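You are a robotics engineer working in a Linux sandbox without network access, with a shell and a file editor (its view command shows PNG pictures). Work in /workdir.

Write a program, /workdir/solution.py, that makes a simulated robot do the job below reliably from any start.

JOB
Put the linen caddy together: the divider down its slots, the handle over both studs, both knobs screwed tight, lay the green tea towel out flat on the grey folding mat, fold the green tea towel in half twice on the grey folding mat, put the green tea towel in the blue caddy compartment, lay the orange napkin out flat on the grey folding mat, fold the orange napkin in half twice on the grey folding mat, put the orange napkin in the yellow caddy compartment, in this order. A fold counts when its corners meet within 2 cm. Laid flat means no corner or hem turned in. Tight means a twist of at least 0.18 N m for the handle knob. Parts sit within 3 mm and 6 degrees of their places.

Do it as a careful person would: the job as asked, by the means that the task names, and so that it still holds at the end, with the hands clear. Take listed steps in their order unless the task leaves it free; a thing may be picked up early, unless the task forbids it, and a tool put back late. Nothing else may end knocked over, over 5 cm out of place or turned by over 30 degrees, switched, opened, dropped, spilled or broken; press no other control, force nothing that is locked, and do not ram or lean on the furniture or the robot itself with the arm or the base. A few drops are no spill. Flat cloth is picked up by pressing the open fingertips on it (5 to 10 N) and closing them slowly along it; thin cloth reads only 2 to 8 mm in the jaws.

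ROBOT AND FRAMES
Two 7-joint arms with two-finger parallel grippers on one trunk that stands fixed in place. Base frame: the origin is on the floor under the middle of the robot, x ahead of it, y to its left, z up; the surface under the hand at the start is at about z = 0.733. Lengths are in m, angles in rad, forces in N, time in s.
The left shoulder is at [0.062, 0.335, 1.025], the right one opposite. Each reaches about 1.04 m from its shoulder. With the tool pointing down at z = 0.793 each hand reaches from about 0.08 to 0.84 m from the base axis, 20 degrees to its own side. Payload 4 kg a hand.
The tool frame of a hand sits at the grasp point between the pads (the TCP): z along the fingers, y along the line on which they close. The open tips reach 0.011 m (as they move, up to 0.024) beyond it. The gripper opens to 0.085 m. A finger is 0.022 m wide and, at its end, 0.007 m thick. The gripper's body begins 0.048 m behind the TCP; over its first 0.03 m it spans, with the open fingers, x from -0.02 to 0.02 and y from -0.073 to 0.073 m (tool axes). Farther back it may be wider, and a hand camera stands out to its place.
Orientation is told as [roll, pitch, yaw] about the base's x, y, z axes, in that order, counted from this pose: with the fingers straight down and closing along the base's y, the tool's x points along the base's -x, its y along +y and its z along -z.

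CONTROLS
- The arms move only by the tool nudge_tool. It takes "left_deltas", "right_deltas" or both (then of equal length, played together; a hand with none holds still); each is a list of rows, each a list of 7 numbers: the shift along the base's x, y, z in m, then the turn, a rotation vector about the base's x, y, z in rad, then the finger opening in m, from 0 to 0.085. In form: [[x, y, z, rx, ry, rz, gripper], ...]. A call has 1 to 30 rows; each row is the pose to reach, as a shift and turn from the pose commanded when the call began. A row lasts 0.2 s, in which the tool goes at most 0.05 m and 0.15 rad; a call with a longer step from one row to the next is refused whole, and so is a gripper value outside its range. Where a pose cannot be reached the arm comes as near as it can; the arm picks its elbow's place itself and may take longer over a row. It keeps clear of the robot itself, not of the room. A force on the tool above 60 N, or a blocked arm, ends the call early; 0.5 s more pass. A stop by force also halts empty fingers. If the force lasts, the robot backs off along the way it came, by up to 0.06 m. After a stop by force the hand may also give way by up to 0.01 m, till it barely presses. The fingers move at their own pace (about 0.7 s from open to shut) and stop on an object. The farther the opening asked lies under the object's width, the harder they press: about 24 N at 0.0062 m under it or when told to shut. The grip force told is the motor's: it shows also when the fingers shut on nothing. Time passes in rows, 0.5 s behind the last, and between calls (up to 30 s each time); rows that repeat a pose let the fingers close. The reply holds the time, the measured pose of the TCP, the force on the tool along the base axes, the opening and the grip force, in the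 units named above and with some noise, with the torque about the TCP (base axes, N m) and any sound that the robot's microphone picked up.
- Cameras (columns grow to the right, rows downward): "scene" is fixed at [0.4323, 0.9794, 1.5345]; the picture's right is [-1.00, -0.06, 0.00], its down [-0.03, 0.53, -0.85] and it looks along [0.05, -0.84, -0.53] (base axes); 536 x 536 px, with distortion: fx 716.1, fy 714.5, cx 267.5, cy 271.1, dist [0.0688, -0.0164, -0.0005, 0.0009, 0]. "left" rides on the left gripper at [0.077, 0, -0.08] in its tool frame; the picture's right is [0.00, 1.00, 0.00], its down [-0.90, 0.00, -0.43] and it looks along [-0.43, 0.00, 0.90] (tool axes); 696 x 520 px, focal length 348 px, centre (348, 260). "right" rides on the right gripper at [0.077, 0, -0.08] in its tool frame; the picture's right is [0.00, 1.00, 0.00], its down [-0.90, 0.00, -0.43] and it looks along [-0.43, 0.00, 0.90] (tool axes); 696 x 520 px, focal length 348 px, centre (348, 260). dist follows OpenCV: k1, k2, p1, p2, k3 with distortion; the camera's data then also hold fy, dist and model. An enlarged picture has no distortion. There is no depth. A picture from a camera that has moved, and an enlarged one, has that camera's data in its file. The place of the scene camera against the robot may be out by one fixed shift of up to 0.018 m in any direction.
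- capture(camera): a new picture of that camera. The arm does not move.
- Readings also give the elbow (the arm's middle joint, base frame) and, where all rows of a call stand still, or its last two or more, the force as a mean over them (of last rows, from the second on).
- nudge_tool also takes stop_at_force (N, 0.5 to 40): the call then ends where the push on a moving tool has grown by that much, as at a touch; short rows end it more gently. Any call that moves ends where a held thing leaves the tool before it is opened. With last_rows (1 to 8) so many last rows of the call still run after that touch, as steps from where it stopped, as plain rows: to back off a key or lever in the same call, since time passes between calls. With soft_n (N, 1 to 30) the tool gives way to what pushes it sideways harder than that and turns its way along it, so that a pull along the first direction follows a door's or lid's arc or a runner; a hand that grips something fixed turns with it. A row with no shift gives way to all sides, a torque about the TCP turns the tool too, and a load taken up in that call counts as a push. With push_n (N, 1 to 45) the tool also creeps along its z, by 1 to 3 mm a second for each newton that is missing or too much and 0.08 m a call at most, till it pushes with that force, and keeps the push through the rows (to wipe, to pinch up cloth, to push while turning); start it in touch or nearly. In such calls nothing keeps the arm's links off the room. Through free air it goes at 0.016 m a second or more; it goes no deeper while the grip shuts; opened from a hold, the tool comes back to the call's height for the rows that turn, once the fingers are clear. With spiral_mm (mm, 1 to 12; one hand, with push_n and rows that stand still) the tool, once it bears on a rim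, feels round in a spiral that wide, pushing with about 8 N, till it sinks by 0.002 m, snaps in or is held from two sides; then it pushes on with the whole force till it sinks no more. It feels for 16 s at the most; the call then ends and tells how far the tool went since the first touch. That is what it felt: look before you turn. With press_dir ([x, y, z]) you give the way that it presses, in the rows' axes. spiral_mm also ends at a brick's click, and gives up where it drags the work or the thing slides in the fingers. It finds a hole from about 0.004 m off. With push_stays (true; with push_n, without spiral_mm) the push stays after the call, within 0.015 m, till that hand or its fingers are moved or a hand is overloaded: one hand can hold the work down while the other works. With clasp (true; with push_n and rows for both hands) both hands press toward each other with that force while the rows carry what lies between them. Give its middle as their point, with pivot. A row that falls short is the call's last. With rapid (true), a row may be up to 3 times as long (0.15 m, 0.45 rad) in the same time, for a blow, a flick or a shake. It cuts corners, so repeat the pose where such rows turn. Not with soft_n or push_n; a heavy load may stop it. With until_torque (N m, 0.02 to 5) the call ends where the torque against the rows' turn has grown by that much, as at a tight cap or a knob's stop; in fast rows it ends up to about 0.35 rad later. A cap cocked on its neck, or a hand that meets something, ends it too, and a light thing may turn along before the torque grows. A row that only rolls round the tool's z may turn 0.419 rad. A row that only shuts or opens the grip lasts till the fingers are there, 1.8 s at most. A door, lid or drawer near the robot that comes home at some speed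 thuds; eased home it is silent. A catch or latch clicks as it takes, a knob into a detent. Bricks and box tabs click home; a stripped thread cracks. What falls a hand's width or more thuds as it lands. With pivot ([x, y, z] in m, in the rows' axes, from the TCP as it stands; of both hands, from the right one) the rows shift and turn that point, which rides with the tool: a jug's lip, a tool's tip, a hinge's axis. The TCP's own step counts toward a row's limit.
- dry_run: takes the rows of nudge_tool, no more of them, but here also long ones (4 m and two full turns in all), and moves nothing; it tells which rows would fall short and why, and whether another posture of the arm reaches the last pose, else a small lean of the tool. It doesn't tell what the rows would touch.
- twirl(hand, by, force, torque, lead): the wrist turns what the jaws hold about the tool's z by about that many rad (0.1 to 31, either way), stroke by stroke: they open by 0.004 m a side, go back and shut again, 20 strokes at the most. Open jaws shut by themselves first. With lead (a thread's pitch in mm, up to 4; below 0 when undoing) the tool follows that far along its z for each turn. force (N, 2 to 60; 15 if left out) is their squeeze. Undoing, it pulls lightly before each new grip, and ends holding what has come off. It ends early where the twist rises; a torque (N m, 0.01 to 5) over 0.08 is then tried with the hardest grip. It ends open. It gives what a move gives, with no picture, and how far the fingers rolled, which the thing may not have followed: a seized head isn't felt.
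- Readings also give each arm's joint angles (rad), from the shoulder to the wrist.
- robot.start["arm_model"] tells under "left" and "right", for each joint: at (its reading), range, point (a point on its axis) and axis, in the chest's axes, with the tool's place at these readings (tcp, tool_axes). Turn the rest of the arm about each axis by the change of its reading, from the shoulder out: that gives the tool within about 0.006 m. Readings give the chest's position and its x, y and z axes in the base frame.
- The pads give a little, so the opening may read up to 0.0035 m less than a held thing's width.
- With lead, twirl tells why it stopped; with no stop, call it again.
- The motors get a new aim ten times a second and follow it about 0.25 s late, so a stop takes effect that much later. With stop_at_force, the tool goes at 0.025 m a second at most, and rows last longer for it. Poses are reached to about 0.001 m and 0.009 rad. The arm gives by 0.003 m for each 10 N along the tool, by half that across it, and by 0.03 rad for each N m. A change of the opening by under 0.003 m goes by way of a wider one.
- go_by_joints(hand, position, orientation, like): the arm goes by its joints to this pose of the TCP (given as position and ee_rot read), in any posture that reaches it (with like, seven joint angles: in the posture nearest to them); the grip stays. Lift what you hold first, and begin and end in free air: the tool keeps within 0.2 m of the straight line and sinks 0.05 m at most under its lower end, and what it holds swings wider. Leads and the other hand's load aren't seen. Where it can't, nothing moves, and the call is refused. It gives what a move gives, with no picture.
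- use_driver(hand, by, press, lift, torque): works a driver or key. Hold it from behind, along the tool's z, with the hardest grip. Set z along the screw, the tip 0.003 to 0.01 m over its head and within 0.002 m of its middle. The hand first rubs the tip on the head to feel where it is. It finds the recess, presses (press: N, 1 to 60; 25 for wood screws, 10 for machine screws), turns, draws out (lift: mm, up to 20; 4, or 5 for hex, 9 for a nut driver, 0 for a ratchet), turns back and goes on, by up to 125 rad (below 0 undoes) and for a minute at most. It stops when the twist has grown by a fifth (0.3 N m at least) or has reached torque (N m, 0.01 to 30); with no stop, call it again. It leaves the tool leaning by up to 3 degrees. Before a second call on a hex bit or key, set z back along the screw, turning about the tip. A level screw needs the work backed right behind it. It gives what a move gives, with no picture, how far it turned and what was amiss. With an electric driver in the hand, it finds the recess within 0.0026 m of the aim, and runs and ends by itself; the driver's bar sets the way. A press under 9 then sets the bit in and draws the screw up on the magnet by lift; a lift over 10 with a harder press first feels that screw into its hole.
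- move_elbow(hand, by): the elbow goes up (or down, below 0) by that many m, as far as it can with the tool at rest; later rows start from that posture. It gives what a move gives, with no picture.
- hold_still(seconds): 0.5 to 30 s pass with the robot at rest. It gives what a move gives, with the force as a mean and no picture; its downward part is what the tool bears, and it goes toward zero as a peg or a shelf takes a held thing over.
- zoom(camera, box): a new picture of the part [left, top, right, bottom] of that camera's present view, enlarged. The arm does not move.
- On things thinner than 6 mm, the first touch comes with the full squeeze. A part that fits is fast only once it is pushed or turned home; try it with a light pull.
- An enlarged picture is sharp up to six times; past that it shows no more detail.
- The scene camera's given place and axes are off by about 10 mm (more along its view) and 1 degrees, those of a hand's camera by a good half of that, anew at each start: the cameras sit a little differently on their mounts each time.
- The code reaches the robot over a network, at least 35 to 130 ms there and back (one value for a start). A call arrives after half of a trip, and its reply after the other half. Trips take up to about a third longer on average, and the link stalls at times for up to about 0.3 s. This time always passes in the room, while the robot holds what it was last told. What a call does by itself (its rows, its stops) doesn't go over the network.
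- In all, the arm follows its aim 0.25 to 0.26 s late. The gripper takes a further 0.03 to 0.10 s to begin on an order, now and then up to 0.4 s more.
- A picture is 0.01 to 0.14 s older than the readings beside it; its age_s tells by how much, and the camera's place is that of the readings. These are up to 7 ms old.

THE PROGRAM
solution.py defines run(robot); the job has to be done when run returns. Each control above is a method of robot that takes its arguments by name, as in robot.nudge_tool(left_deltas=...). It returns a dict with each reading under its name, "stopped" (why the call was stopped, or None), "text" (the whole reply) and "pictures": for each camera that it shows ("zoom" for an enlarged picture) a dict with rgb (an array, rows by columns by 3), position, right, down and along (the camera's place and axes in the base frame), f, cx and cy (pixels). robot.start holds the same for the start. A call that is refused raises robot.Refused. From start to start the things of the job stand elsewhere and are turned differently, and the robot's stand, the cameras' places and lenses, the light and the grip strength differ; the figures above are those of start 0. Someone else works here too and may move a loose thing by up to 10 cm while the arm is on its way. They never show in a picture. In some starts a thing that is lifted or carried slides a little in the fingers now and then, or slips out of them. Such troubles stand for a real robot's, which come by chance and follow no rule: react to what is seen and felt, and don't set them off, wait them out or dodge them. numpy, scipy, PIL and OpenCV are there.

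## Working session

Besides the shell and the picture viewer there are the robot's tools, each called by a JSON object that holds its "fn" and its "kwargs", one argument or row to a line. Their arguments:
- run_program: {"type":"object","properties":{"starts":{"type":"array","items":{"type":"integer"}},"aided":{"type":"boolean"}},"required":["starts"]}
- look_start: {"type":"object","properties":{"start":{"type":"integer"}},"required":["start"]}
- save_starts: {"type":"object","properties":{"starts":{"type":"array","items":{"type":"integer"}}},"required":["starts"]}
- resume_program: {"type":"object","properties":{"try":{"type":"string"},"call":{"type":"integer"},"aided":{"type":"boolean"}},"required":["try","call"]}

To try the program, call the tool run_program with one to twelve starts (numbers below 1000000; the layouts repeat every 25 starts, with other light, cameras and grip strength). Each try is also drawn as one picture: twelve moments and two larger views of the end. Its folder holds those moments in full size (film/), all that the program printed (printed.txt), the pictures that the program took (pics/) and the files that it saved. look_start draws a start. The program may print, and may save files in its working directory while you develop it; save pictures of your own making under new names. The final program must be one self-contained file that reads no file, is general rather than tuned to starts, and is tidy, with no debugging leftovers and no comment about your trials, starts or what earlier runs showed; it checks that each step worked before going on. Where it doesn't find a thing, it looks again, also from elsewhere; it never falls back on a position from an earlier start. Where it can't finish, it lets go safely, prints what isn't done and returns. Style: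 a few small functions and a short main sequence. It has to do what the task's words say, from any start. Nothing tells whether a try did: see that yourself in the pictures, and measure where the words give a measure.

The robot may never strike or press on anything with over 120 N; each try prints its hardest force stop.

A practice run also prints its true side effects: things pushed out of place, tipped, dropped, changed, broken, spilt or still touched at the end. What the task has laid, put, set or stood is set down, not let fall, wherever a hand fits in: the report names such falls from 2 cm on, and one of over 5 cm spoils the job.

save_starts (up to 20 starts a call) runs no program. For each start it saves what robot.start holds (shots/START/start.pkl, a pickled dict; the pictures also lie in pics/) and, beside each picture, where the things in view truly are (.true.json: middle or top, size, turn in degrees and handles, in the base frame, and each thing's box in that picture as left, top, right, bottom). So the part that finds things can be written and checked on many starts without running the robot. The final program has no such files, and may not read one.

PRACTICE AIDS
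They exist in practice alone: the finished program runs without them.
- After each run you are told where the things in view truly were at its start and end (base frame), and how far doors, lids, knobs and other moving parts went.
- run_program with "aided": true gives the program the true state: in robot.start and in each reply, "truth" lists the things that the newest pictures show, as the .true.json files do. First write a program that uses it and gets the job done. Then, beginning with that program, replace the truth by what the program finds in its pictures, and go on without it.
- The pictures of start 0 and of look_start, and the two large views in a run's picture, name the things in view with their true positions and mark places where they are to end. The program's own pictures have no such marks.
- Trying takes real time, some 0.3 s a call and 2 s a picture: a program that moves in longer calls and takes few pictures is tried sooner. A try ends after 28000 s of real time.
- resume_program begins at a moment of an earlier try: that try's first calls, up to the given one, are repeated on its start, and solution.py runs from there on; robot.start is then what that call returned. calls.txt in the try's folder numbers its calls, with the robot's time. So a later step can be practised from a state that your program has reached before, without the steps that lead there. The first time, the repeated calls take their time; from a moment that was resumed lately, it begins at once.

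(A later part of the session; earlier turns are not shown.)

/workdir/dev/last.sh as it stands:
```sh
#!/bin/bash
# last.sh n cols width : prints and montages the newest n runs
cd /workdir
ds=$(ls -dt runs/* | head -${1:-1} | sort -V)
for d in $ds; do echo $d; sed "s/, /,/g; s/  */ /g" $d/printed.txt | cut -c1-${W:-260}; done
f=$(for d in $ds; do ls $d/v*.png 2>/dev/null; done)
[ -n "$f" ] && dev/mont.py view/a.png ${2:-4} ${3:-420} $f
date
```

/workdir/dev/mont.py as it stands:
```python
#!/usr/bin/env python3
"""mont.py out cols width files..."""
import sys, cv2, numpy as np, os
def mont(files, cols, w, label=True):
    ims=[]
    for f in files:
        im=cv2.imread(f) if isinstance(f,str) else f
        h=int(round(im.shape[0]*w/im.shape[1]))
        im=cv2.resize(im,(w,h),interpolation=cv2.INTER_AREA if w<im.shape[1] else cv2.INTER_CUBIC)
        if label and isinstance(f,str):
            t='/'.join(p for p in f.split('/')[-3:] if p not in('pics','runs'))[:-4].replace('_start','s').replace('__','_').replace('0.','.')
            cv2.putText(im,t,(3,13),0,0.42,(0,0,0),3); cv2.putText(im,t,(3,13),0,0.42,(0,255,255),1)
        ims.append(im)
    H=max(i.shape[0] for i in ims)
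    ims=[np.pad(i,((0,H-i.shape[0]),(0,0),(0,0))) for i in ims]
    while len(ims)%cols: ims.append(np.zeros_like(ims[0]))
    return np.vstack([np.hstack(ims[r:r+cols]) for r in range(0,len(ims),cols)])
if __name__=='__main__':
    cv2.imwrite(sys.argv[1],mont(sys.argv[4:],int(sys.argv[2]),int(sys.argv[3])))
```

{"fn": "resume_program", "kwargs": {
  "try": "042_start11",
  "call": 329,
  "aided": true
}}

```text
start 11: the program ran to its end; ended at 834 s after 58 calls; force stops 0; side effects: orange napkin is still touched; picture: runs/072_start11/film.png
truly, at the start (base frame, m): caddy divider middle [0.327, -0.205, 0.761], turned 87.0 degrees; caddy handle middle [0.584, -0.222, 0.741], turned 6.0 degrees; handle knob middle [0.362, -0.456, 0.744], turned 138.0 degrees; handle knob middle [0.505, -0.376, 0.744], turned 36.0 degrees; green tea towel middle [0.294, 0.027, 0.747], its own corners [[0.287, 0.116, 0.731], [0.251, 0.057, 0.733], [0.389, -0.057, 0.734], [0.313, 0.005, 0.781]], 26% lying open; grey folding mat top [0.5, -0.285, 0.733], turned -90.0 degrees; blue caddy compartment top [0.378, -0.645, 0.736], turned -90.0 degrees; orange napkin middle [0.58, 0.085, 0.746], its own corners [[0.623, 0.095, 0.732], [0.668, 0.046, 0.734], [0.582, -0.029, 0.731], [0.518, 0.2, 0.732]], 31% lying open; yellow caddy compartment top [0.621, -0.645, 0.736], turned -90.0 degrees; linen caddy middle [0.49, -0.645, 0.805], turned -90.0 degrees; fountain tower middle [0.44, 0.278, 0.797], turned -90.0 degrees; fountain auger middle [0.535, 0.297, 0.819], turned -90.0 degrees; small tier middle [0.325, 0.293, 0.743], turned -90.0 degrees
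truly, at the end (base frame, m): caddy divider middle [0.51, -0.646, 0.764], turned 90.0 degrees; caddy handle middle [0.51, -0.645, 0.858], turned 90.0 degrees; handle knob middle [0.51, -0.762, 0.883], turned 138.0 degrees; handle knob middle [0.51, -0.528, 0.883], turned 36.0 degrees; green tea towel middle [0.363, -0.644, 0.747], its own corners [[0.303, -0.749, 0.737], [0.275, -0.54, 0.75], [0.256, -0.543, 0.771], [0.269, -0.743, 0.751]], 32% lying open; grey folding mat top [0.5, -0.285, 0.733], turned -90.0 degrees; blue caddy compartment top [0.378, -0.644, 0.736], turned -90.0 degrees; orange napkin middle [0.495, -0.235, 0.735], its own corners [[0.341, -0.303, 0.74], [0.33, -0.29, 0.734], [0.625, -0.297, 0.733], [0.628, -0.291, 0.735]], 49% lying open; yellow caddy compartment top [0.621, -0.645, 0.736], turned -90.0 degrees; linen caddy middle [0.49, -0.644, 0.805], turned -90.0 degrees
```

```bash
cd /workdir && W=400 dev/last.sh 2 6 300
```

```text
runs/071_start11
042_start11
r1.8 l0.6 Traceback (most recent call last):
 File "solution.py",line 176,in go
 raise Failed(f"a move was cut short ({self.last['stopped']})")
<run_path>.Failed: a move was cut short (stopped in row 4 (left hand): the held thing left the tool; the commanded pose is now the measured one)
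26 s 
runs/072_start11
042_start11
r1.3 l1.3 t29 [[3,-7,7]] [[-4,-10,13]] l [[-6,16,-10],[-6,-6,7]] r [[-18,-15,-8],[7,-6,14]] 
|2@27 o51_m19,16 [[-13,-10,9],[5,-3,15]] sides [321,156,310,154] 
|3@40 o51_m18,11 [[11,-13,6],[4,5,9]] sides [157,317,155,312] 
r1.8 r [[18,-25,-13],[0,-1,6]] -> [[21,-23,-80],[23,-16,-80]] r1.9 l-0.1 Traceback (most recent call last):
 File "solution.py",line 755,in pinch
 raise Failed("the pinch took no cloth")
<run_path>.Failed: the pinch took no cloth
102 s 
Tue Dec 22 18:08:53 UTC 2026
```

View /workdir/view/a.png

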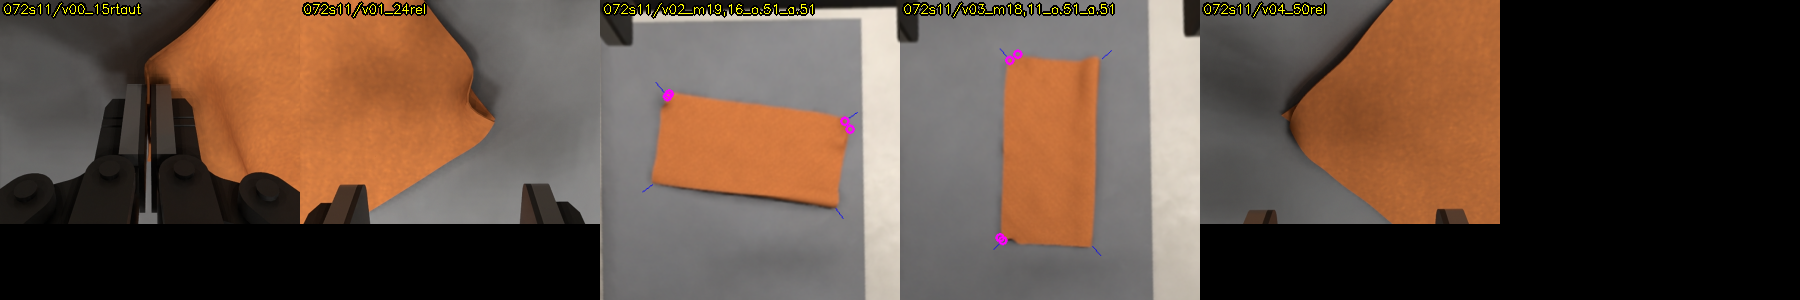

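```bash
cd /workdir && ls && wc -l src/*.py dev/*.py && cat src/a_rig.py
```

```text
__pycache__
dev
pics
runs
shots
solution.py
src
start0
view
   225 src/a_rig.py
   124 src/b_see.py
   238 src/c_caddy.py
   318 src/d_cloth.py
    63 src/e_fold.py
    41 dev/aided_asm.py
    15 dev/an_fold.py
   121 dev/base.py
    69 dev/cl.py
   140 dev/fold1.py
   105 dev/hooks.py
    33 dev/m_asm.py
    31 dev/m_f.py
    36 dev/m_fold1.py
    19 dev/m_p.py
    19 dev/m_r.py
    22 dev/m_s.py
    10 dev/m_t.py
    19 dev/mont.py
    16 dev/off.py
   172 dev/old_d_cloth.py
    75 dev/pipe1.py
    30 dev/t_cal.py
    31 dev/t_col.py
    10 dev/t_flat.py
    15 dev/t_geo.py
    13 dev/t_seg.py
    35 dev/util.py
  2045 total
"""Puts the linen caddy together, then lays out, folds and stows the tea towel and the napkin."""
from collections import namedtuple
from itertools import permutations, product

import cv2
import numpy as np
from scipy.ndimage import binary_fill_holes, gaussian_filter1d, maximum_filter1d
from scipy.optimize import least_squares
from scipy.spatial.transform import Rotation

LEFT, RIGHT = HANDS = "left", "right"
OTHER = {LEFT: RIGHT, RIGHT: LEFT}
SIDE = {LEFT: 1, RIGHT: -1}
SHOULDER = {h: np.array([0.06, 0.33 * SIDE[h], 1.025]) for h in HANDS}
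CAMERA_OUT = {LEFT: 1.5 * np.pi, RIGHT: 0.5 * np.pi}  # the yaws that turn each camera away from the other hand
WRIST_NEAREST, WRIST_FARTHEST, WRIST_TO_TCP = 0.27, 0.722, 0.31
FINGERS_DOWN = np.diag([-1.0, 1.0, -1.0])
CAMERA_PLACE, CAMERA_AXES = np.array([0.077, 0, -0.08]), np.array([[0, 1, 0], [-0.9, 0, -0.43], [-0.43, 0, 0.9]])
# Balls (x, y, z, radius in the tool frame) that cover the hand with its cameras.
HULL = np.array([[0.08, 0, -0.085, 0.025], [0.07, 0.03, -0.15, 0.028], [0.07, -0.03, -0.15, 0.028],
                 [-0.05, 0.015, -0.13, 0.032], [-0.05, -0.015, -0.13, 0.032], [0, 0.045, -0.06, 0.025],
                 [0, -0.045, -0.06, 0.025], [0, 0, -0.12, 0.048], [0, 0, -0.22, 0.05], [0, 0, -0.31, 0.06],
                 [0, 0.02, 0.005, 0.014], [0, -0.02, 0.005, 0.014]])
OPEN, TIP = 0.085, 0.023
AHEAD, ASIDE, UP = np.eye(3)
MAT_Z, TRAVEL_Z = 0.733, 0.94


class Failed(Exception):
    """A step that did not work."""


def unit(v):
    return np.asarray(v, float) / (np.linalg.norm(v) + 1e-12)


def heading(v):
    return np.arctan2(v[1], v[0])


def wrapped(angle, period=2 * np.pi):
    return (angle + period / 2) % period - period / 2


def toward(angle):
    return np.array([np.cos(angle), np.sin(angle), 0.0])


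def at(point, z=0.0):
    return np.array([point[0], point[1], z])


def apart(a, b):
    """The level distance between points."""
    return np.linalg.norm(np.asarray(a)[..., :2] - np.asarray(b)[..., :2], axis=-1)


def between(points, low, high):
    return np.all((points > low)[..., :2] & (points < high)[..., :2], axis=-1)


def retry(times, step, *args):
    for left in reversed(range(times)):
        try:
            return step(*args)
        except Failed as trouble:
            if not left:
                raise
            print(f"Trying again: {trouble}.")


# ---------------------------------------------------------------- moving

def pose(point, yaw, lean=(0, 0)):
    """x, y, z, the yaw, and the angles by which the fingers point off the vertical toward x and y."""
    return np.array([*point[:3], yaw, lean[0], lean[1]], float)


def shifted(p, by):
    return np.r_[p[:3] + by, p[3:]]


def level(p, z):
    return shifted(p, UP * (z - p[2]))


def axes_of(p):
    return (Rotation.from_rotvec([p[5], -p[4], 0]) * Rotation.from_rotvec([0, 0, p[3]])).as_matrix() @ FINGERS_DOWN


def hull_of(p):
    return p[:3] + HULL[:, :3] @ axes_of(p).T


def gap(p, q):
    """The room between two hands at these poses."""
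    return (np.linalg.norm(hull_of(p)[:, None] - hull_of(q), axis=2) - HULL[:, 3:] - HULL[:, 3]).min()


def reaches(hand, p):
    return WRIST_NEAREST < np.linalg.norm(p[:3] - WRIST_TO_TCP * axes_of(p)[:, 2] - SHOULDER[hand]) < WRIST_FARTHEST


def reaching(hand, point, yaw, lean=(0, 0), way=None, offset=(0, 0, 0)):
    """The pose that has the point at this offset in the tool frame and leans no more than the arm's reach asks."""
    way = unit((point[:3] - SHOULDER[hand])[:2] if way is None else way[:2])
    for more in [*sorted(np.arange(-1.2, 1.2, 0.02), key=abs), 0]:
        p = pose(point, yaw, np.asarray(lean)[:2] + more * way)
        p = shifted(p, -axes_of(p) @ offset)
        if reaches(hand, p):
            break
    return p


def wrist_yaw(hand, point, yaw, prefer=np.pi, period=np.pi):
    """Of the yaws a period apart, the one that the wrist allows there and that is nearest the preferred one."""
    low = heading(point[:2] - SHOULDER[hand][:2]) + 0.3
    options = np.arange(low + (yaw - low) % period, low + 2 * np.pi - 0.6, period)
    return options[np.argmin(np.abs(options - prefer))] if len(options) else low


class Rig:
    """The robot with its newest readings and its cameras' corrections, moved by absolute poses."""

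    def __init__(self, robot):
        self.robot, self.last = robot, robot.start
        self.grip = dict.fromkeys(HANDS, OPEN)
        self.shut = dict.fromkeys(HANDS, 0.0)
        self.mount = dict.fromkeys(HANDS, np.zeros(6))
        self.gains = dict.fromkeys(HANDS, np.ones(3))

    def call(self, name, **args):
        try:
            self.last = getattr(self.robot, name)(**args)
        except self.robot.Refused as refusal:
            raise Failed(f"the robot refused a move ({refusal})") from refusal
        return self.last

    def read(self, hand, what):
        return np.array(self.last[f"{hand}_{what}"])

    def pose(self, hand):
        point = self.read(hand, "position")
        turn = Rotation.from_euler("xyz", self.read(hand, "ee_rot"))
        fingers = turn.apply(-UP)
        lean = unit(fingers[:2]) * np.arccos(np.clip(-fingers[2], -1, 1))
        yaw = (Rotation.from_rotvec([-lean[1], lean[0], 0]) * turn).as_rotvec()[2]
        about = heading(point - SHOULDER[hand]) + np.pi - SIDE[hand] * self.read(hand, "joint angles")[6]
        return pose(point, yaw + 2 * np.pi * np.round((about - yaw) / (2 * np.pi)), lean)

    def move(self, paths, grip=None, speed=0.22, **options):
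        """Takes each hand through its poses, the hands in step. True if nothing stopped it."""
        paths = {h: np.vstack([self.pose(h), p]) for h, p in paths.items()}
        steps = np.array([np.diff(p, axis=0) for p in paths.values()])
        turns = np.abs(steps[..., 3]) + np.linalg.norm(steps[..., 4:], axis=-1)
        rows = np.maximum(np.linalg.norm(steps[..., :3], axis=-1) / (0.2 * speed), turns / 0.14).max(axis=0)
        knots = np.r_[0, np.cumsum(rows + 1e-6)]
        times = np.linspace(0, knots[-1], int(np.ceil(knots[-1])) + 1)
        paths = {h: np.column_stack([np.interp(times, knots, c) for c in p.T]) for h, p in paths.items()}
        if grip is not None:
            self.grip.update(dict.fromkeys(paths, grip))
        for first in range(0, len(times) - 1, 30):
            deltas = {f"{h}_deltas": [self.row(p[first], q, self.grip[h]) for q in p[first + 1:first + 31]]
                      for h, p in paths.items()}
            if self.call("nudge_tool", **deltas, **options)["stopped"]:
                return False
        return True

    @staticmethod
    def row(start, end, opening):
        turn = Rotation.from_matrix(axes_of(end) @ axes_of(start).T).as_rotvec()
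        return [float(v) for v in (*(end - start)[:3], *turn, opening)]

    def go(self, paths, grip=None, speed=0.22):
        if not self.move(paths, grip, speed):
            raise Failed(f"a move was cut short ({self.last['stopped']})")

    def travel(self, targets, grip=None, clear=TRAVEL_Z):
        """Up to a clear height, across, and down."""
        def over(hand, p):
            return reaching(hand, at(p, max(p[2], clear)), p[3], p[4:])
        self.go({h: [over(h, self.pose(h)), over(h, p), p] for h, p in targets.items()}, grip)

    def settle(self, hand, target):
        for _ in range(3):
            error = self.pose(hand) - target
            if np.linalg.norm(error[:2]) < 0.0006 and np.abs(error[2:] * [8, 1, 1, 1]).max() < 0.008:
                return
            self.go({hand: target})

    def lower(self, hand, z, force, speed=0.025):
        """Straight down till the hand bears on something; the height at which it ends."""
        self.move({hand: level(self.pose(hand), z)}, speed=speed, stop_at_force=force)
        return self.pose(hand)[2]

    def fingers(self, hands, opening):
        self.grip.update(dict.fromkeys(hands, opening))
        self.call("nudge_tool", **{f"{h}_deltas": [[0.0] * 6 + [float(opening)]] for h in hands})

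    def width(self, hand):
        return self.read(hand, "opening") - self.shut[hand]

    def park(self, hand):
        rest = pose([0.36, 0.46, 1.12] if hand == LEFT else [0.4, -0.56, 1.05], self.pose(hand)[3])
        rest[3] = np.clip(rest[3], 0.4, 5.2)
        if apart(self.pose(hand), rest) > 0.02:
            self.travel({hand: rest})

    def ease(self, hand):
        """Takes the arm into its plain posture, the elbow up, where it has most room to move."""
        here, joints = self.pose(hand), self.read(hand, "joint angles")
        like = [-SIDE[hand] * heading(here[:3] - SHOULDER[hand]), 0.4, 0, joints[3], 0, 1.3, joints[6]]
        if abs(joints[2]) > 0.8:
            self.call("go_by_joints", hand=hand, position=here[:3].tolist(), like=[float(q) for q in like],
                      orientation=self.read(hand, "ee_rot").tolist())

    def view(self, hand):
        return View(self.robot.capture(camera=hand)["pictures"][hand], self.mount[hand], self.gains[hand])

    def look(self, hand, point, height, yaw, slant=0.23):
        """A picture from this height over the point; with no slant, from straight above it."""
        yaw = wrist_yaw(hand, point, yaw, period=2 * np.pi)
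        offset = CAMERA_PLACE + self.mount[hand][:3] @ CAMERA_AXES + [-slant * height, 0, height]
        self.travel({hand: reaching(hand, point, yaw, offset=offset)}, OPEN)
        return self.view(hand)
```

```bash
cd /workdir && cat src/b_see.py src/c_caddy.py
```

```text
# ---------------------------------------------------------------- seeing

# Hue from and to (a full circle is 180), and the least saturation.
COLOURS = {"red": (-8, 7, 95), "orange": (7, 15, 140), "yellow": (19, 29, 130), "green": (36, 58, 70),
           "mint": (59, 85, 38), "blue": (97, 115, 65)}


def disc(radius):
    return cv2.getStructuringElement(cv2.MORPH_ELLIPSE, (2 * radius + 1,) * 2)


def shrunk(mask, radius):
    return cv2.erode(mask.astype(np.uint8), disc(radius)) > 0


def opened(mask, radius):
    return cv2.morphologyEx(mask.astype(np.uint8), cv2.MORPH_OPEN, disc(radius)) > 0


def closed(mask, radius):
    return cv2.morphologyEx(mask.astype(np.uint8), cv2.MORPH_CLOSE, disc(radius)) > 0


def coloured(rgb, colour):
    low, high, saturation = COLOURS[colour]
    hsv = cv2.cvtColor(rgb, cv2.COLOR_RGB2HSV)
    return ((hsv[..., 0] / 2 - low) % 180 <= high - low) & (hsv[..., 1] * 255 > saturation) & (hsv[..., 2] > 18)


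class View:
    """A hand camera's picture, with its colour cast and its place on the mount put right."""

    def __init__(self, picture, mount, gains):
        self.picture = picture
        self.rgb = cv2.GaussianBlur((picture["rgb"] * gains).astype(np.float32), (0, 0), 0.8)
        self.f, self.centre = picture["f"], np.array([picture["cx"], picture["cy"]]) - 0.5
        self.remount(mount)

    def remount(self, mount):
        axes = np.array([self.picture[k] for k in ("right", "down", "along")])
        self.eye = self.picture["position"] + mount[:3] @ axes
        self.axes = Rotation.from_rotvec(mount[3:]).as_matrix() @ axes
        return self

    def pixels(self, points):
        local = (points - self.eye) @ self.axes.T
        return self.centre + self.f * local[..., :2] / np.maximum(local[..., 2:], 1e-3)

    def rays(self, pixels):
        return np.insert((pixels - self.centre) / self.f, 2, 1, axis=-1) @ self.axes

    def unhidden(self):
        """Where the picture is not taken up by the hand's own fingers."""
        dark = self.rgb.max(axis=2) < 0.45 * np.median(self.rgb.max(axis=2)[:300])
        dark[:300] = False
        labels = cv2.connectedComponents(closed(dark, 4).astype(np.uint8))[1]
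        fingers = np.isin(labels, labels[-1][dark[-1]])
        return cv2.dilate(fingers.astype(np.uint8), disc(5)) == 0


class Plan:
    """A view redrawn from above for the level of its middle: rows run along x, columns along y."""

    def __init__(self, view, middle, half, step=0.001):
        self.step, self.corner = step, middle - [half, half, 0]
        cells = np.moveaxis(np.indices((int(2 * half / step) + 1,) * 2), 0, -1)
        pixels = view.pixels(self.points(cells)).astype(np.float32)
        self.rgb = cv2.remap(view.rgb, pixels, None, cv2.INTER_LINEAR)
        self.seen = cv2.remap(view.unhidden().astype(np.float32), pixels, None, cv2.INTER_LINEAR) > 0.99

    def points(self, cells):
        return self.corner + np.insert(np.asarray(cells) * self.step, 2, 0, axis=-1)

    def cells(self, points):
        cells = np.rint((points - self.corner)[..., :2] / self.step).astype(int)
        return tuple(np.moveaxis(np.clip(cells, 0, len(self.seen) - 1), -1, 0))

    def outlines(self, mask):
        """The outlines of a mask's patches, the largest first."""
        found = cv2.findContours(mask.astype(np.uint8), cv2.RETR_EXTERNAL, cv2.CHAIN_APPROX_NONE)[0]
        return [self.points(c[:, 0, ::-1]) for c in sorted(found, key=cv2.contourArea, reverse=True) if len(c) > 20]


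class Box:
    """The smallest rectangle round level points: its middle, length, width and the way along its length."""

    def __init__(self, points):
        (x, y), size, degrees = cv2.minAreaRect(np.float32(points[:, :2] * 1000))
        self.middle = np.array([x / 1000, y / 1000, points[0, 2]])
        self.width, self.length = np.sort(size) / 1000
        self.along = toward(np.radians(degrees + 90 * (size[1] > size[0])))


def spot(view, near, radius, within, by_colour=False):
    """The middle of the round spot near a point that stands out most from an even surround, or None."""
    step = radius / 10
    plan = Plan(view, near, within + 2 * radius, step)
    shade = np.log(plan.rgb + 15)
    shade -= 0.9 * by_colour * shade.mean(axis=2, keepdims=True)
    reach = np.hypot(*np.indices((41, 41)) - 20)
    core, ring = (np.float32(k / k.sum()) for k in (reach <= 10, (reach > 14) & (reach <= 19)))
    inside, around = cv2.filter2D(shade, -1, core), cv2.filter2D(shade, -1, ring)
    uneven = np.sqrt(np.abs(cv2.filter2D(shade ** 2, -1, ring) - around ** 2).sum(axis=2))
    score = (np.linalg.norm(inside - around, axis=2) - 2 * uneven)[20:-20, 20:-20]
    row, column = np.unravel_index(score.argmax(), score.shape)
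    window = np.s_[row:row + 41, column:column + 41]
    if score.max() < 0.05 or not plan.seen[window].all():
        return None
    contrast = (shade[window] - around[row + 20, column + 20]) @ (inside - around)[row + 20, column + 20]
    outlines = plan.outlines((contrast > 0.55 * np.median(contrast[core > 0])) & (reach < 16))
    spot.score = score.max()  # DEV
    return Box(outlines[0]).middle + [row * step, column * step, 0] if outlines else None


def fit_mount(views, sightings, marks):
    """The shift and turn of a camera on its mount that make its sightings (view, mark, pixel) of marks agree."""
    def misses(guess):
        places = np.c_[guess[6:].reshape(-1, 2), marks[:, 2]]
        seen = [views[v].remount(guess[:6]).pixels(places[m]) - pixel for v, m, pixel in sightings]
        return np.r_[np.ravel(seen), guess[:3] / 0.02, guess[3:6] / 0.04]
    fit = least_squares(misses, np.r_[np.zeros(6), marks[:, :2].ravel()], loss="soft_l1", f_scale=0.5, x_scale=0.001)
    return fit.x[:6], np.percentile(np.abs(fit.fun), 80)


# ---------------------------------------------------------------- finding the things on the table

Mat, MAT_SIZE = namedtuple("Mat", "low middle high grey"), np.array([0.56, 0.45, 0])
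FLOOR_Z, STUD_Z, STUD_SPAN, SLOT_FROM_END = 0.736, 0.868, 0.234, 0.254
LEAST_TURN = 25  # rad that a knob must have run down its stud before a stiff twist means that it is tight
# Colour, length, width, top when lying on the mat, and the TCP's height to take it, once it has entered and when seated.
Part = namedtuple("Part", "name colour length width top take_z enter_z seat_z")
DIVIDER = Part("divider", "red", 0.212, 0.015, 0.789, 0.782, 0.893, 0.785)
HANDLE = Part("handle", "mint", 0.264, 0.026, 0.749, 0.758, 0.9, 0.875)
KNOB = Part("knob", None, 0.03, 0.03, 0.748, 0.760, 0.903, 0.8985)
PROBES = sorted(((along, across) for along in range(-3, 4) for across in (-1, 0, 1)), key=lambda p: np.hypot(*p))
OVERVIEWS = (([0.56, -0.3, MAT_Z], 0.45), ([0.5, -0.3, MAT_Z], np.pi), ([0.55, -0.25, MAT_Z], 1.5 * np.pi),
             ([0.55, -0.5, MAT_Z], 0.5 * np.pi))


def search(rig, name, find):
    """What find makes of the first overview in which it finds anything."""
    for point, yaw in OVERVIEWS:
        found = find(rig.look(RIGHT, np.array(point), 0.55, yaw))
        if found is not None:
            return found
    raise Failed(f"the {name} is nowhere to be seen")


def table_plan(view, z):
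    return Plan(view, np.array([0.55, -0.3, z]), 0.55, 0.002)


def mat_in(view):
    """The mat: the largest even grey patch. Its colour comes with it."""
    plan = table_plan(view, MAT_Z)
    shade = np.log(plan.rgb + 1)
    dull = plan.seen & (np.ptp(shade, axis=2) < 0.2)
    dull[:, :200] = dull[:, 400:] = dull[:200] = dull[350:] = False
    grey = np.median(plan.rgb[dull], axis=0)
    shade = cv2.blur(shade - np.log(grey + 1), (3, 3))
    for outline in plan.outlines(opened((np.ptp(shade, axis=2) < 0.07) & (np.abs(shade[..., 1] + 0.1) < 0.35), 6))[:1]:
        low, high = np.percentile(outline, [3, 97], axis=0)
        if 0.45 < high[0] - low[0] < MAT_SIZE[0] + 0.03 and abs(high[1] - low[1] - MAT_SIZE[1]) < 0.02:
            middle = at([low[0] + MAT_SIZE[0] / 2, (low[1] + high[1]) / 2], MAT_Z)  # the far edge may lie in shadow
            return Mat(middle - MAT_SIZE / 2, middle, middle + MAT_SIZE / 2, grey)
    return None


def floor_in(view, colour):
    plan = table_plan(view, FLOOR_Z)
    boxes = [Box(o) for o in plan.outlines(opened(coloured(plan.rgb, colour), 2))[:1]]
    return boxes[0] if boxes and boxes[0].width > 0.1 else None


def slot_in(view):
    """The middle of the strip between the caddy's two floors and the way along it."""
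    blue, yellow = floor_in(view, "blue"), floor_in(view, "yellow")
    if blue is None or yellow is None:
        return None
    ways = [toward(heading(blue.along) + quarter * np.pi / 2) for quarter in range(4)]
    quarter = np.argmax(np.dot(ways, yellow.middle - blue.middle))
    end = blue.middle - ways[quarter] * (blue.width if quarter % 2 else blue.length) / 2
    return end + ways[quarter] * SLOT_FROM_END, np.cross(UP, ways[quarter])


def find_stud(rig, near):
    near = at(near, STUD_Z)
    for height in (0.16, 0.15, 0.19):
        found = spot(rig.look(RIGHT, near, height, 0.5 * np.pi, 0), near, 0.0032, 0.02, by_colour=True)
        if found is not None and apart(found, near) < 0.005:
            return found
        near = near if found is None else found
    raise Failed("a stud is not to be seen")


def stud_places(rig):
    middle = search(rig, "caddy", slot_in)[0]
    slot = slot_in(rig.look(RIGHT, middle, 0.38, 0.5 * np.pi, 0.17))
    if slot is None:
        raise Failed("the caddy is not where it was seen")
    return [slot[0] + slot[1] * STUD_SPAN * end for end in (-0.5, 0.5)]


def part_in(plan, part, mat, near):
    """The box of the loose part nearest to a point, or None."""
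    if part.colour:
        mask = closed(coloured(plan.rgb, part.colour), 2)
    else:
        value = plan.rgb.max(axis=2)
        mask = plan.seen & (value < 0.55 * cv2.medianBlur(np.uint8(value.clip(0, 255)), int(0.04 / plan.step) * 2 + 1))
        mask = binary_fill_holes(closed(mask, round(0.004 / plan.step)))
    boxes = [Box(o) for o in plan.outlines(opened(mask, round(0.003 / plan.step)))]
    boxes = [b for b in boxes if -0.008 < b.length - part.length < 0.012 + 0.15 * part.length
             and b.width > 0.8 * part.width and np.all(b.middle[:2] > mat.low[:2] - [0.01, 0.0])
             and np.all(b.middle[:2] < mat.high[:2] + [0.01, 0.1])]
    return min(boxes, key=lambda b: apart(b.middle, near), default=None)


def holes_in(view, box):
    return [spot(view, box.middle + box.along * STUD_SPAN * end, 0.0045, 0.015) for end in (-0.5, 0.5)]


def find_part(rig, mat, part):
    return search(rig, part.name, lambda view: part_in(table_plan(view, part.top), part, mat, mat.middle))


def calibrate(rig, mat, hand):
    """Finds how the hand's camera sits on its mount from the handle's holes, seen from all round."""
    box = find_part(rig, mat, HANDLE)
    marks = np.array([box.middle + box.along * STUD_SPAN * end for end in (-0.5, 0.5)])
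    rig.park(OTHER[hand])
    aim = min(marks, key=lambda m: apart(m, SHOULDER[hand] + 0.3 * AHEAD)) * 0.4 + box.middle * 0.6
    views, sightings = [], []
    for turn, height in ((0.5, 0.38), (1.7, 0.27), (2.9, 0.4), (4.1, 0.27), (5.3, 0.35)):
        views.append(rig.look(hand, aim, height, heading(aim - SHOULDER[hand]) + turn))
        sightings += [(len(views) - 1, m, views[-1].pixels(p)) for m, p in enumerate(holes_in(views[-1], box))
                      if p is not None]
    rig.park(LEFT)
    mount, miss = fit_mount(views, sightings, marks) if len(sightings) > 5 else (None, np.inf)
    if miss > 0.6:
        raise Failed("the handle's holes were not seen well from all round")
    plans = [Plan(view, mat.middle, 0.2, 0.005) for view in views]
    grey = np.median(np.vstack([plan.rgb[plan.seen] for plan in plans]), axis=0)
    rig.mount[hand], rig.gains[hand] = mount, rig.gains[hand] * 125 / grey


# ---------------------------------------------------------------- putting the caddy together

def knob_yaw(rig, box, post, plan):
    """The yaw that keeps the hand and its camera off the caddy's post and the fingers off dark things."""
    def room(yaw):
        x, y = -toward(yaw), toward(yaw + np.pi / 2)
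        corners = box.middle + np.array([0.095 * x, -0.065 * x, 0.06 * y, -0.06 * y, 0.08 * x + 0.04 * y, 0.08 * x - 0.04 * y])
        under = plan.rgb[plan.cells(box.middle + np.outer([-0.035, 0.035], y))].min() / np.median(plan.rgb)
        return min(apart(corners, post).min(), 0.06) + 0.1 * min(under, 0.6) - 0.001 * abs(yaw - np.pi / 2)
    return max(heading(box.middle - SHOULDER[RIGHT]) + np.arange(0.4, 5.9, 0.1), key=room)


def take_part(rig, mat, part, post):
    """Picks the part up after a last look from close by. Gives the pose of the grip."""
    box = find_part(rig, mat, part)
    for _ in range(4):
        yaw = 0.5 * np.pi if part is KNOB else wrist_yaw(RIGHT, box.middle, heading(box.along), 1.5 * np.pi)
        view = rig.look(RIGHT, box.middle, 0.27, yaw, 0 if part is KNOB else 0.38)
        plan = Plan(view, box.middle, 0.25)
        aim, box = box, part_in(plan, part, mat, box.middle) or find_part(rig, mat, part)
        if apart(aim.middle, box.middle) < 0.015 and apart(rig.pose(RIGHT), box.middle) < 0.15:
            break
    if part is KNOB:
        yaw = knob_yaw(rig, box, post, plan)
    else:
        holes = holes_in(view, box) if part is HANDLE else [None]
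        if all(h is not None for h in holes):
            box.middle, box.along = np.mean(holes, axis=0), unit(holes[1] - holes[0])
        yaw = wrist_yaw(RIGHT, box.middle, heading(box.along), yaw)
    grip = reaching(RIGHT, at(box.middle, part.take_z), yaw)
    rig.travel({RIGHT: shifted(grip, 0.045 * UP)}, part.width + 0.024)
    rig.settle(RIGHT, shifted(grip, 0.045 * UP))
    if rig.lower(RIGHT, part.take_z, 8) > part.take_z + 0.004:
        raise Failed(f"the fingers met something on the way to the {part.name}")
    rig.settle(RIGHT, grip)
    rig.fingers([RIGHT], 0)
    if abs(rig.width(RIGHT) - part.width + 0.001) > 0.003:
        rig.fingers([RIGHT], OPEN)
        raise Failed(f"the {part.name} is not in the fingers")
    return rig.pose(RIGHT)


def feel_down(rig, start, z, force):
    """Lowers the held part to a height, trying a little to each side where it catches. True if it gets there."""
    for probe in PROBES:
        above = shifted(level(start, rig.pose(RIGHT)[2]), axes_of(start) @ np.r_[probe, -3] * [0.0013, 0.001, 0.0013])
        if any(probe):
            rig.go({RIGHT: [level(rig.pose(RIGHT), above[2]), above]}, speed=0.02)
            rig.settle(RIGHT, above)
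        if rig.lower(RIGHT, z - 0.003, force, 0.008) < z:
            return True
    return False


def spiral_down(rig, start, z, force):
    """As feel_down, for a part that is held firmly enough to be pressed on."""
    for width in (3, 4):
        if rig.lower(RIGHT, z - 0.003, 2 * force) > z:
            rig.call("nudge_tool", right_deltas=[[0.0] * 7] * 2, push_n=8, spiral_mm=width)
        if rig.pose(RIGHT)[2] < z:
            return True
        rig.go({RIGHT: [level(rig.pose(RIGHT), start[2]), start]})
    return False


def seat_part(rig, part, grip, place, yaw):
    """Lowers the held part into its place, or else lays it back."""
    pitch = grip[4:] @ toward(grip[3])[:2]
    over = pose(at(place, 0.914), yaw, pitch * toward(yaw))
    rig.travel({RIGHT: shifted(over, 0.015 * UP)}, clear=0.96)
    rig.settle(RIGHT, over)
    seated = ((spiral_down if part is KNOB else feel_down)(rig, over, part.enter_z, 1.5)
              and feel_down(rig, rig.pose(RIGHT), part.seat_z + 0.0025, 4.5)
              and abs(rig.lower(RIGHT, part.seat_z - 0.008, 6, 0.008) - part.seat_z) < 0.003)
    if not seated:
        rig.travel({RIGHT: shifted(grip, 0.03 * UP)}, clear=0.96)
        rig.lower(RIGHT, grip[2] - 0.005, 4)
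    rig.fingers([RIGHT], part.width + 0.02)
    if not seated:
        raise Failed(f"the {part.name} did not go into its place")


def fit_bar(rig, mat, part):
    far, near = (find_stud(rig, place) for place in stud_places(rig))
    grip = take_part(rig, mat, part, near)
    middle = (far + near) / 2
    seat_part(rig, part, grip, middle, wrist_yaw(RIGHT, middle, heading(near - far), grip[3]))


def fit_knob(rig, mat, end):
    places = stud_places(rig)
    stud = find_stud(rig, places[end])
    seat_part(rig, KNOB, take_part(rig, mat, KNOB, places[1]), stud, 2.6)


def tighten(rig):
    """Screws the knob between the fingers down till it is tight. One that binds on the way is backed off."""
    turned = 0
    for _ in range(10):
        reply = rig.call("twirl", hand=RIGHT, by=31, lead=1.0, torque=0.25)
        turned += abs(reply["fingers rolled"])
        if reply["stopped"] and turned < LEAST_TURN:
            turned -= abs(rig.call("twirl", hand=RIGHT, by=-min(turned + 0.1, 6), lead=-1.0)["fingers rolled"])
        elif "torque asked" in (reply["stopped"] or ""):
            return
    raise Failed("a knob does not get tight")


def assemble(rig, mat):
    for part in (DIVIDER, HANDLE):
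        retry(5, fit_bar, rig, mat, part)
    for end in (0, 1):
        retry(5, fit_knob, rig, mat, end)
        tighten(rig)
```

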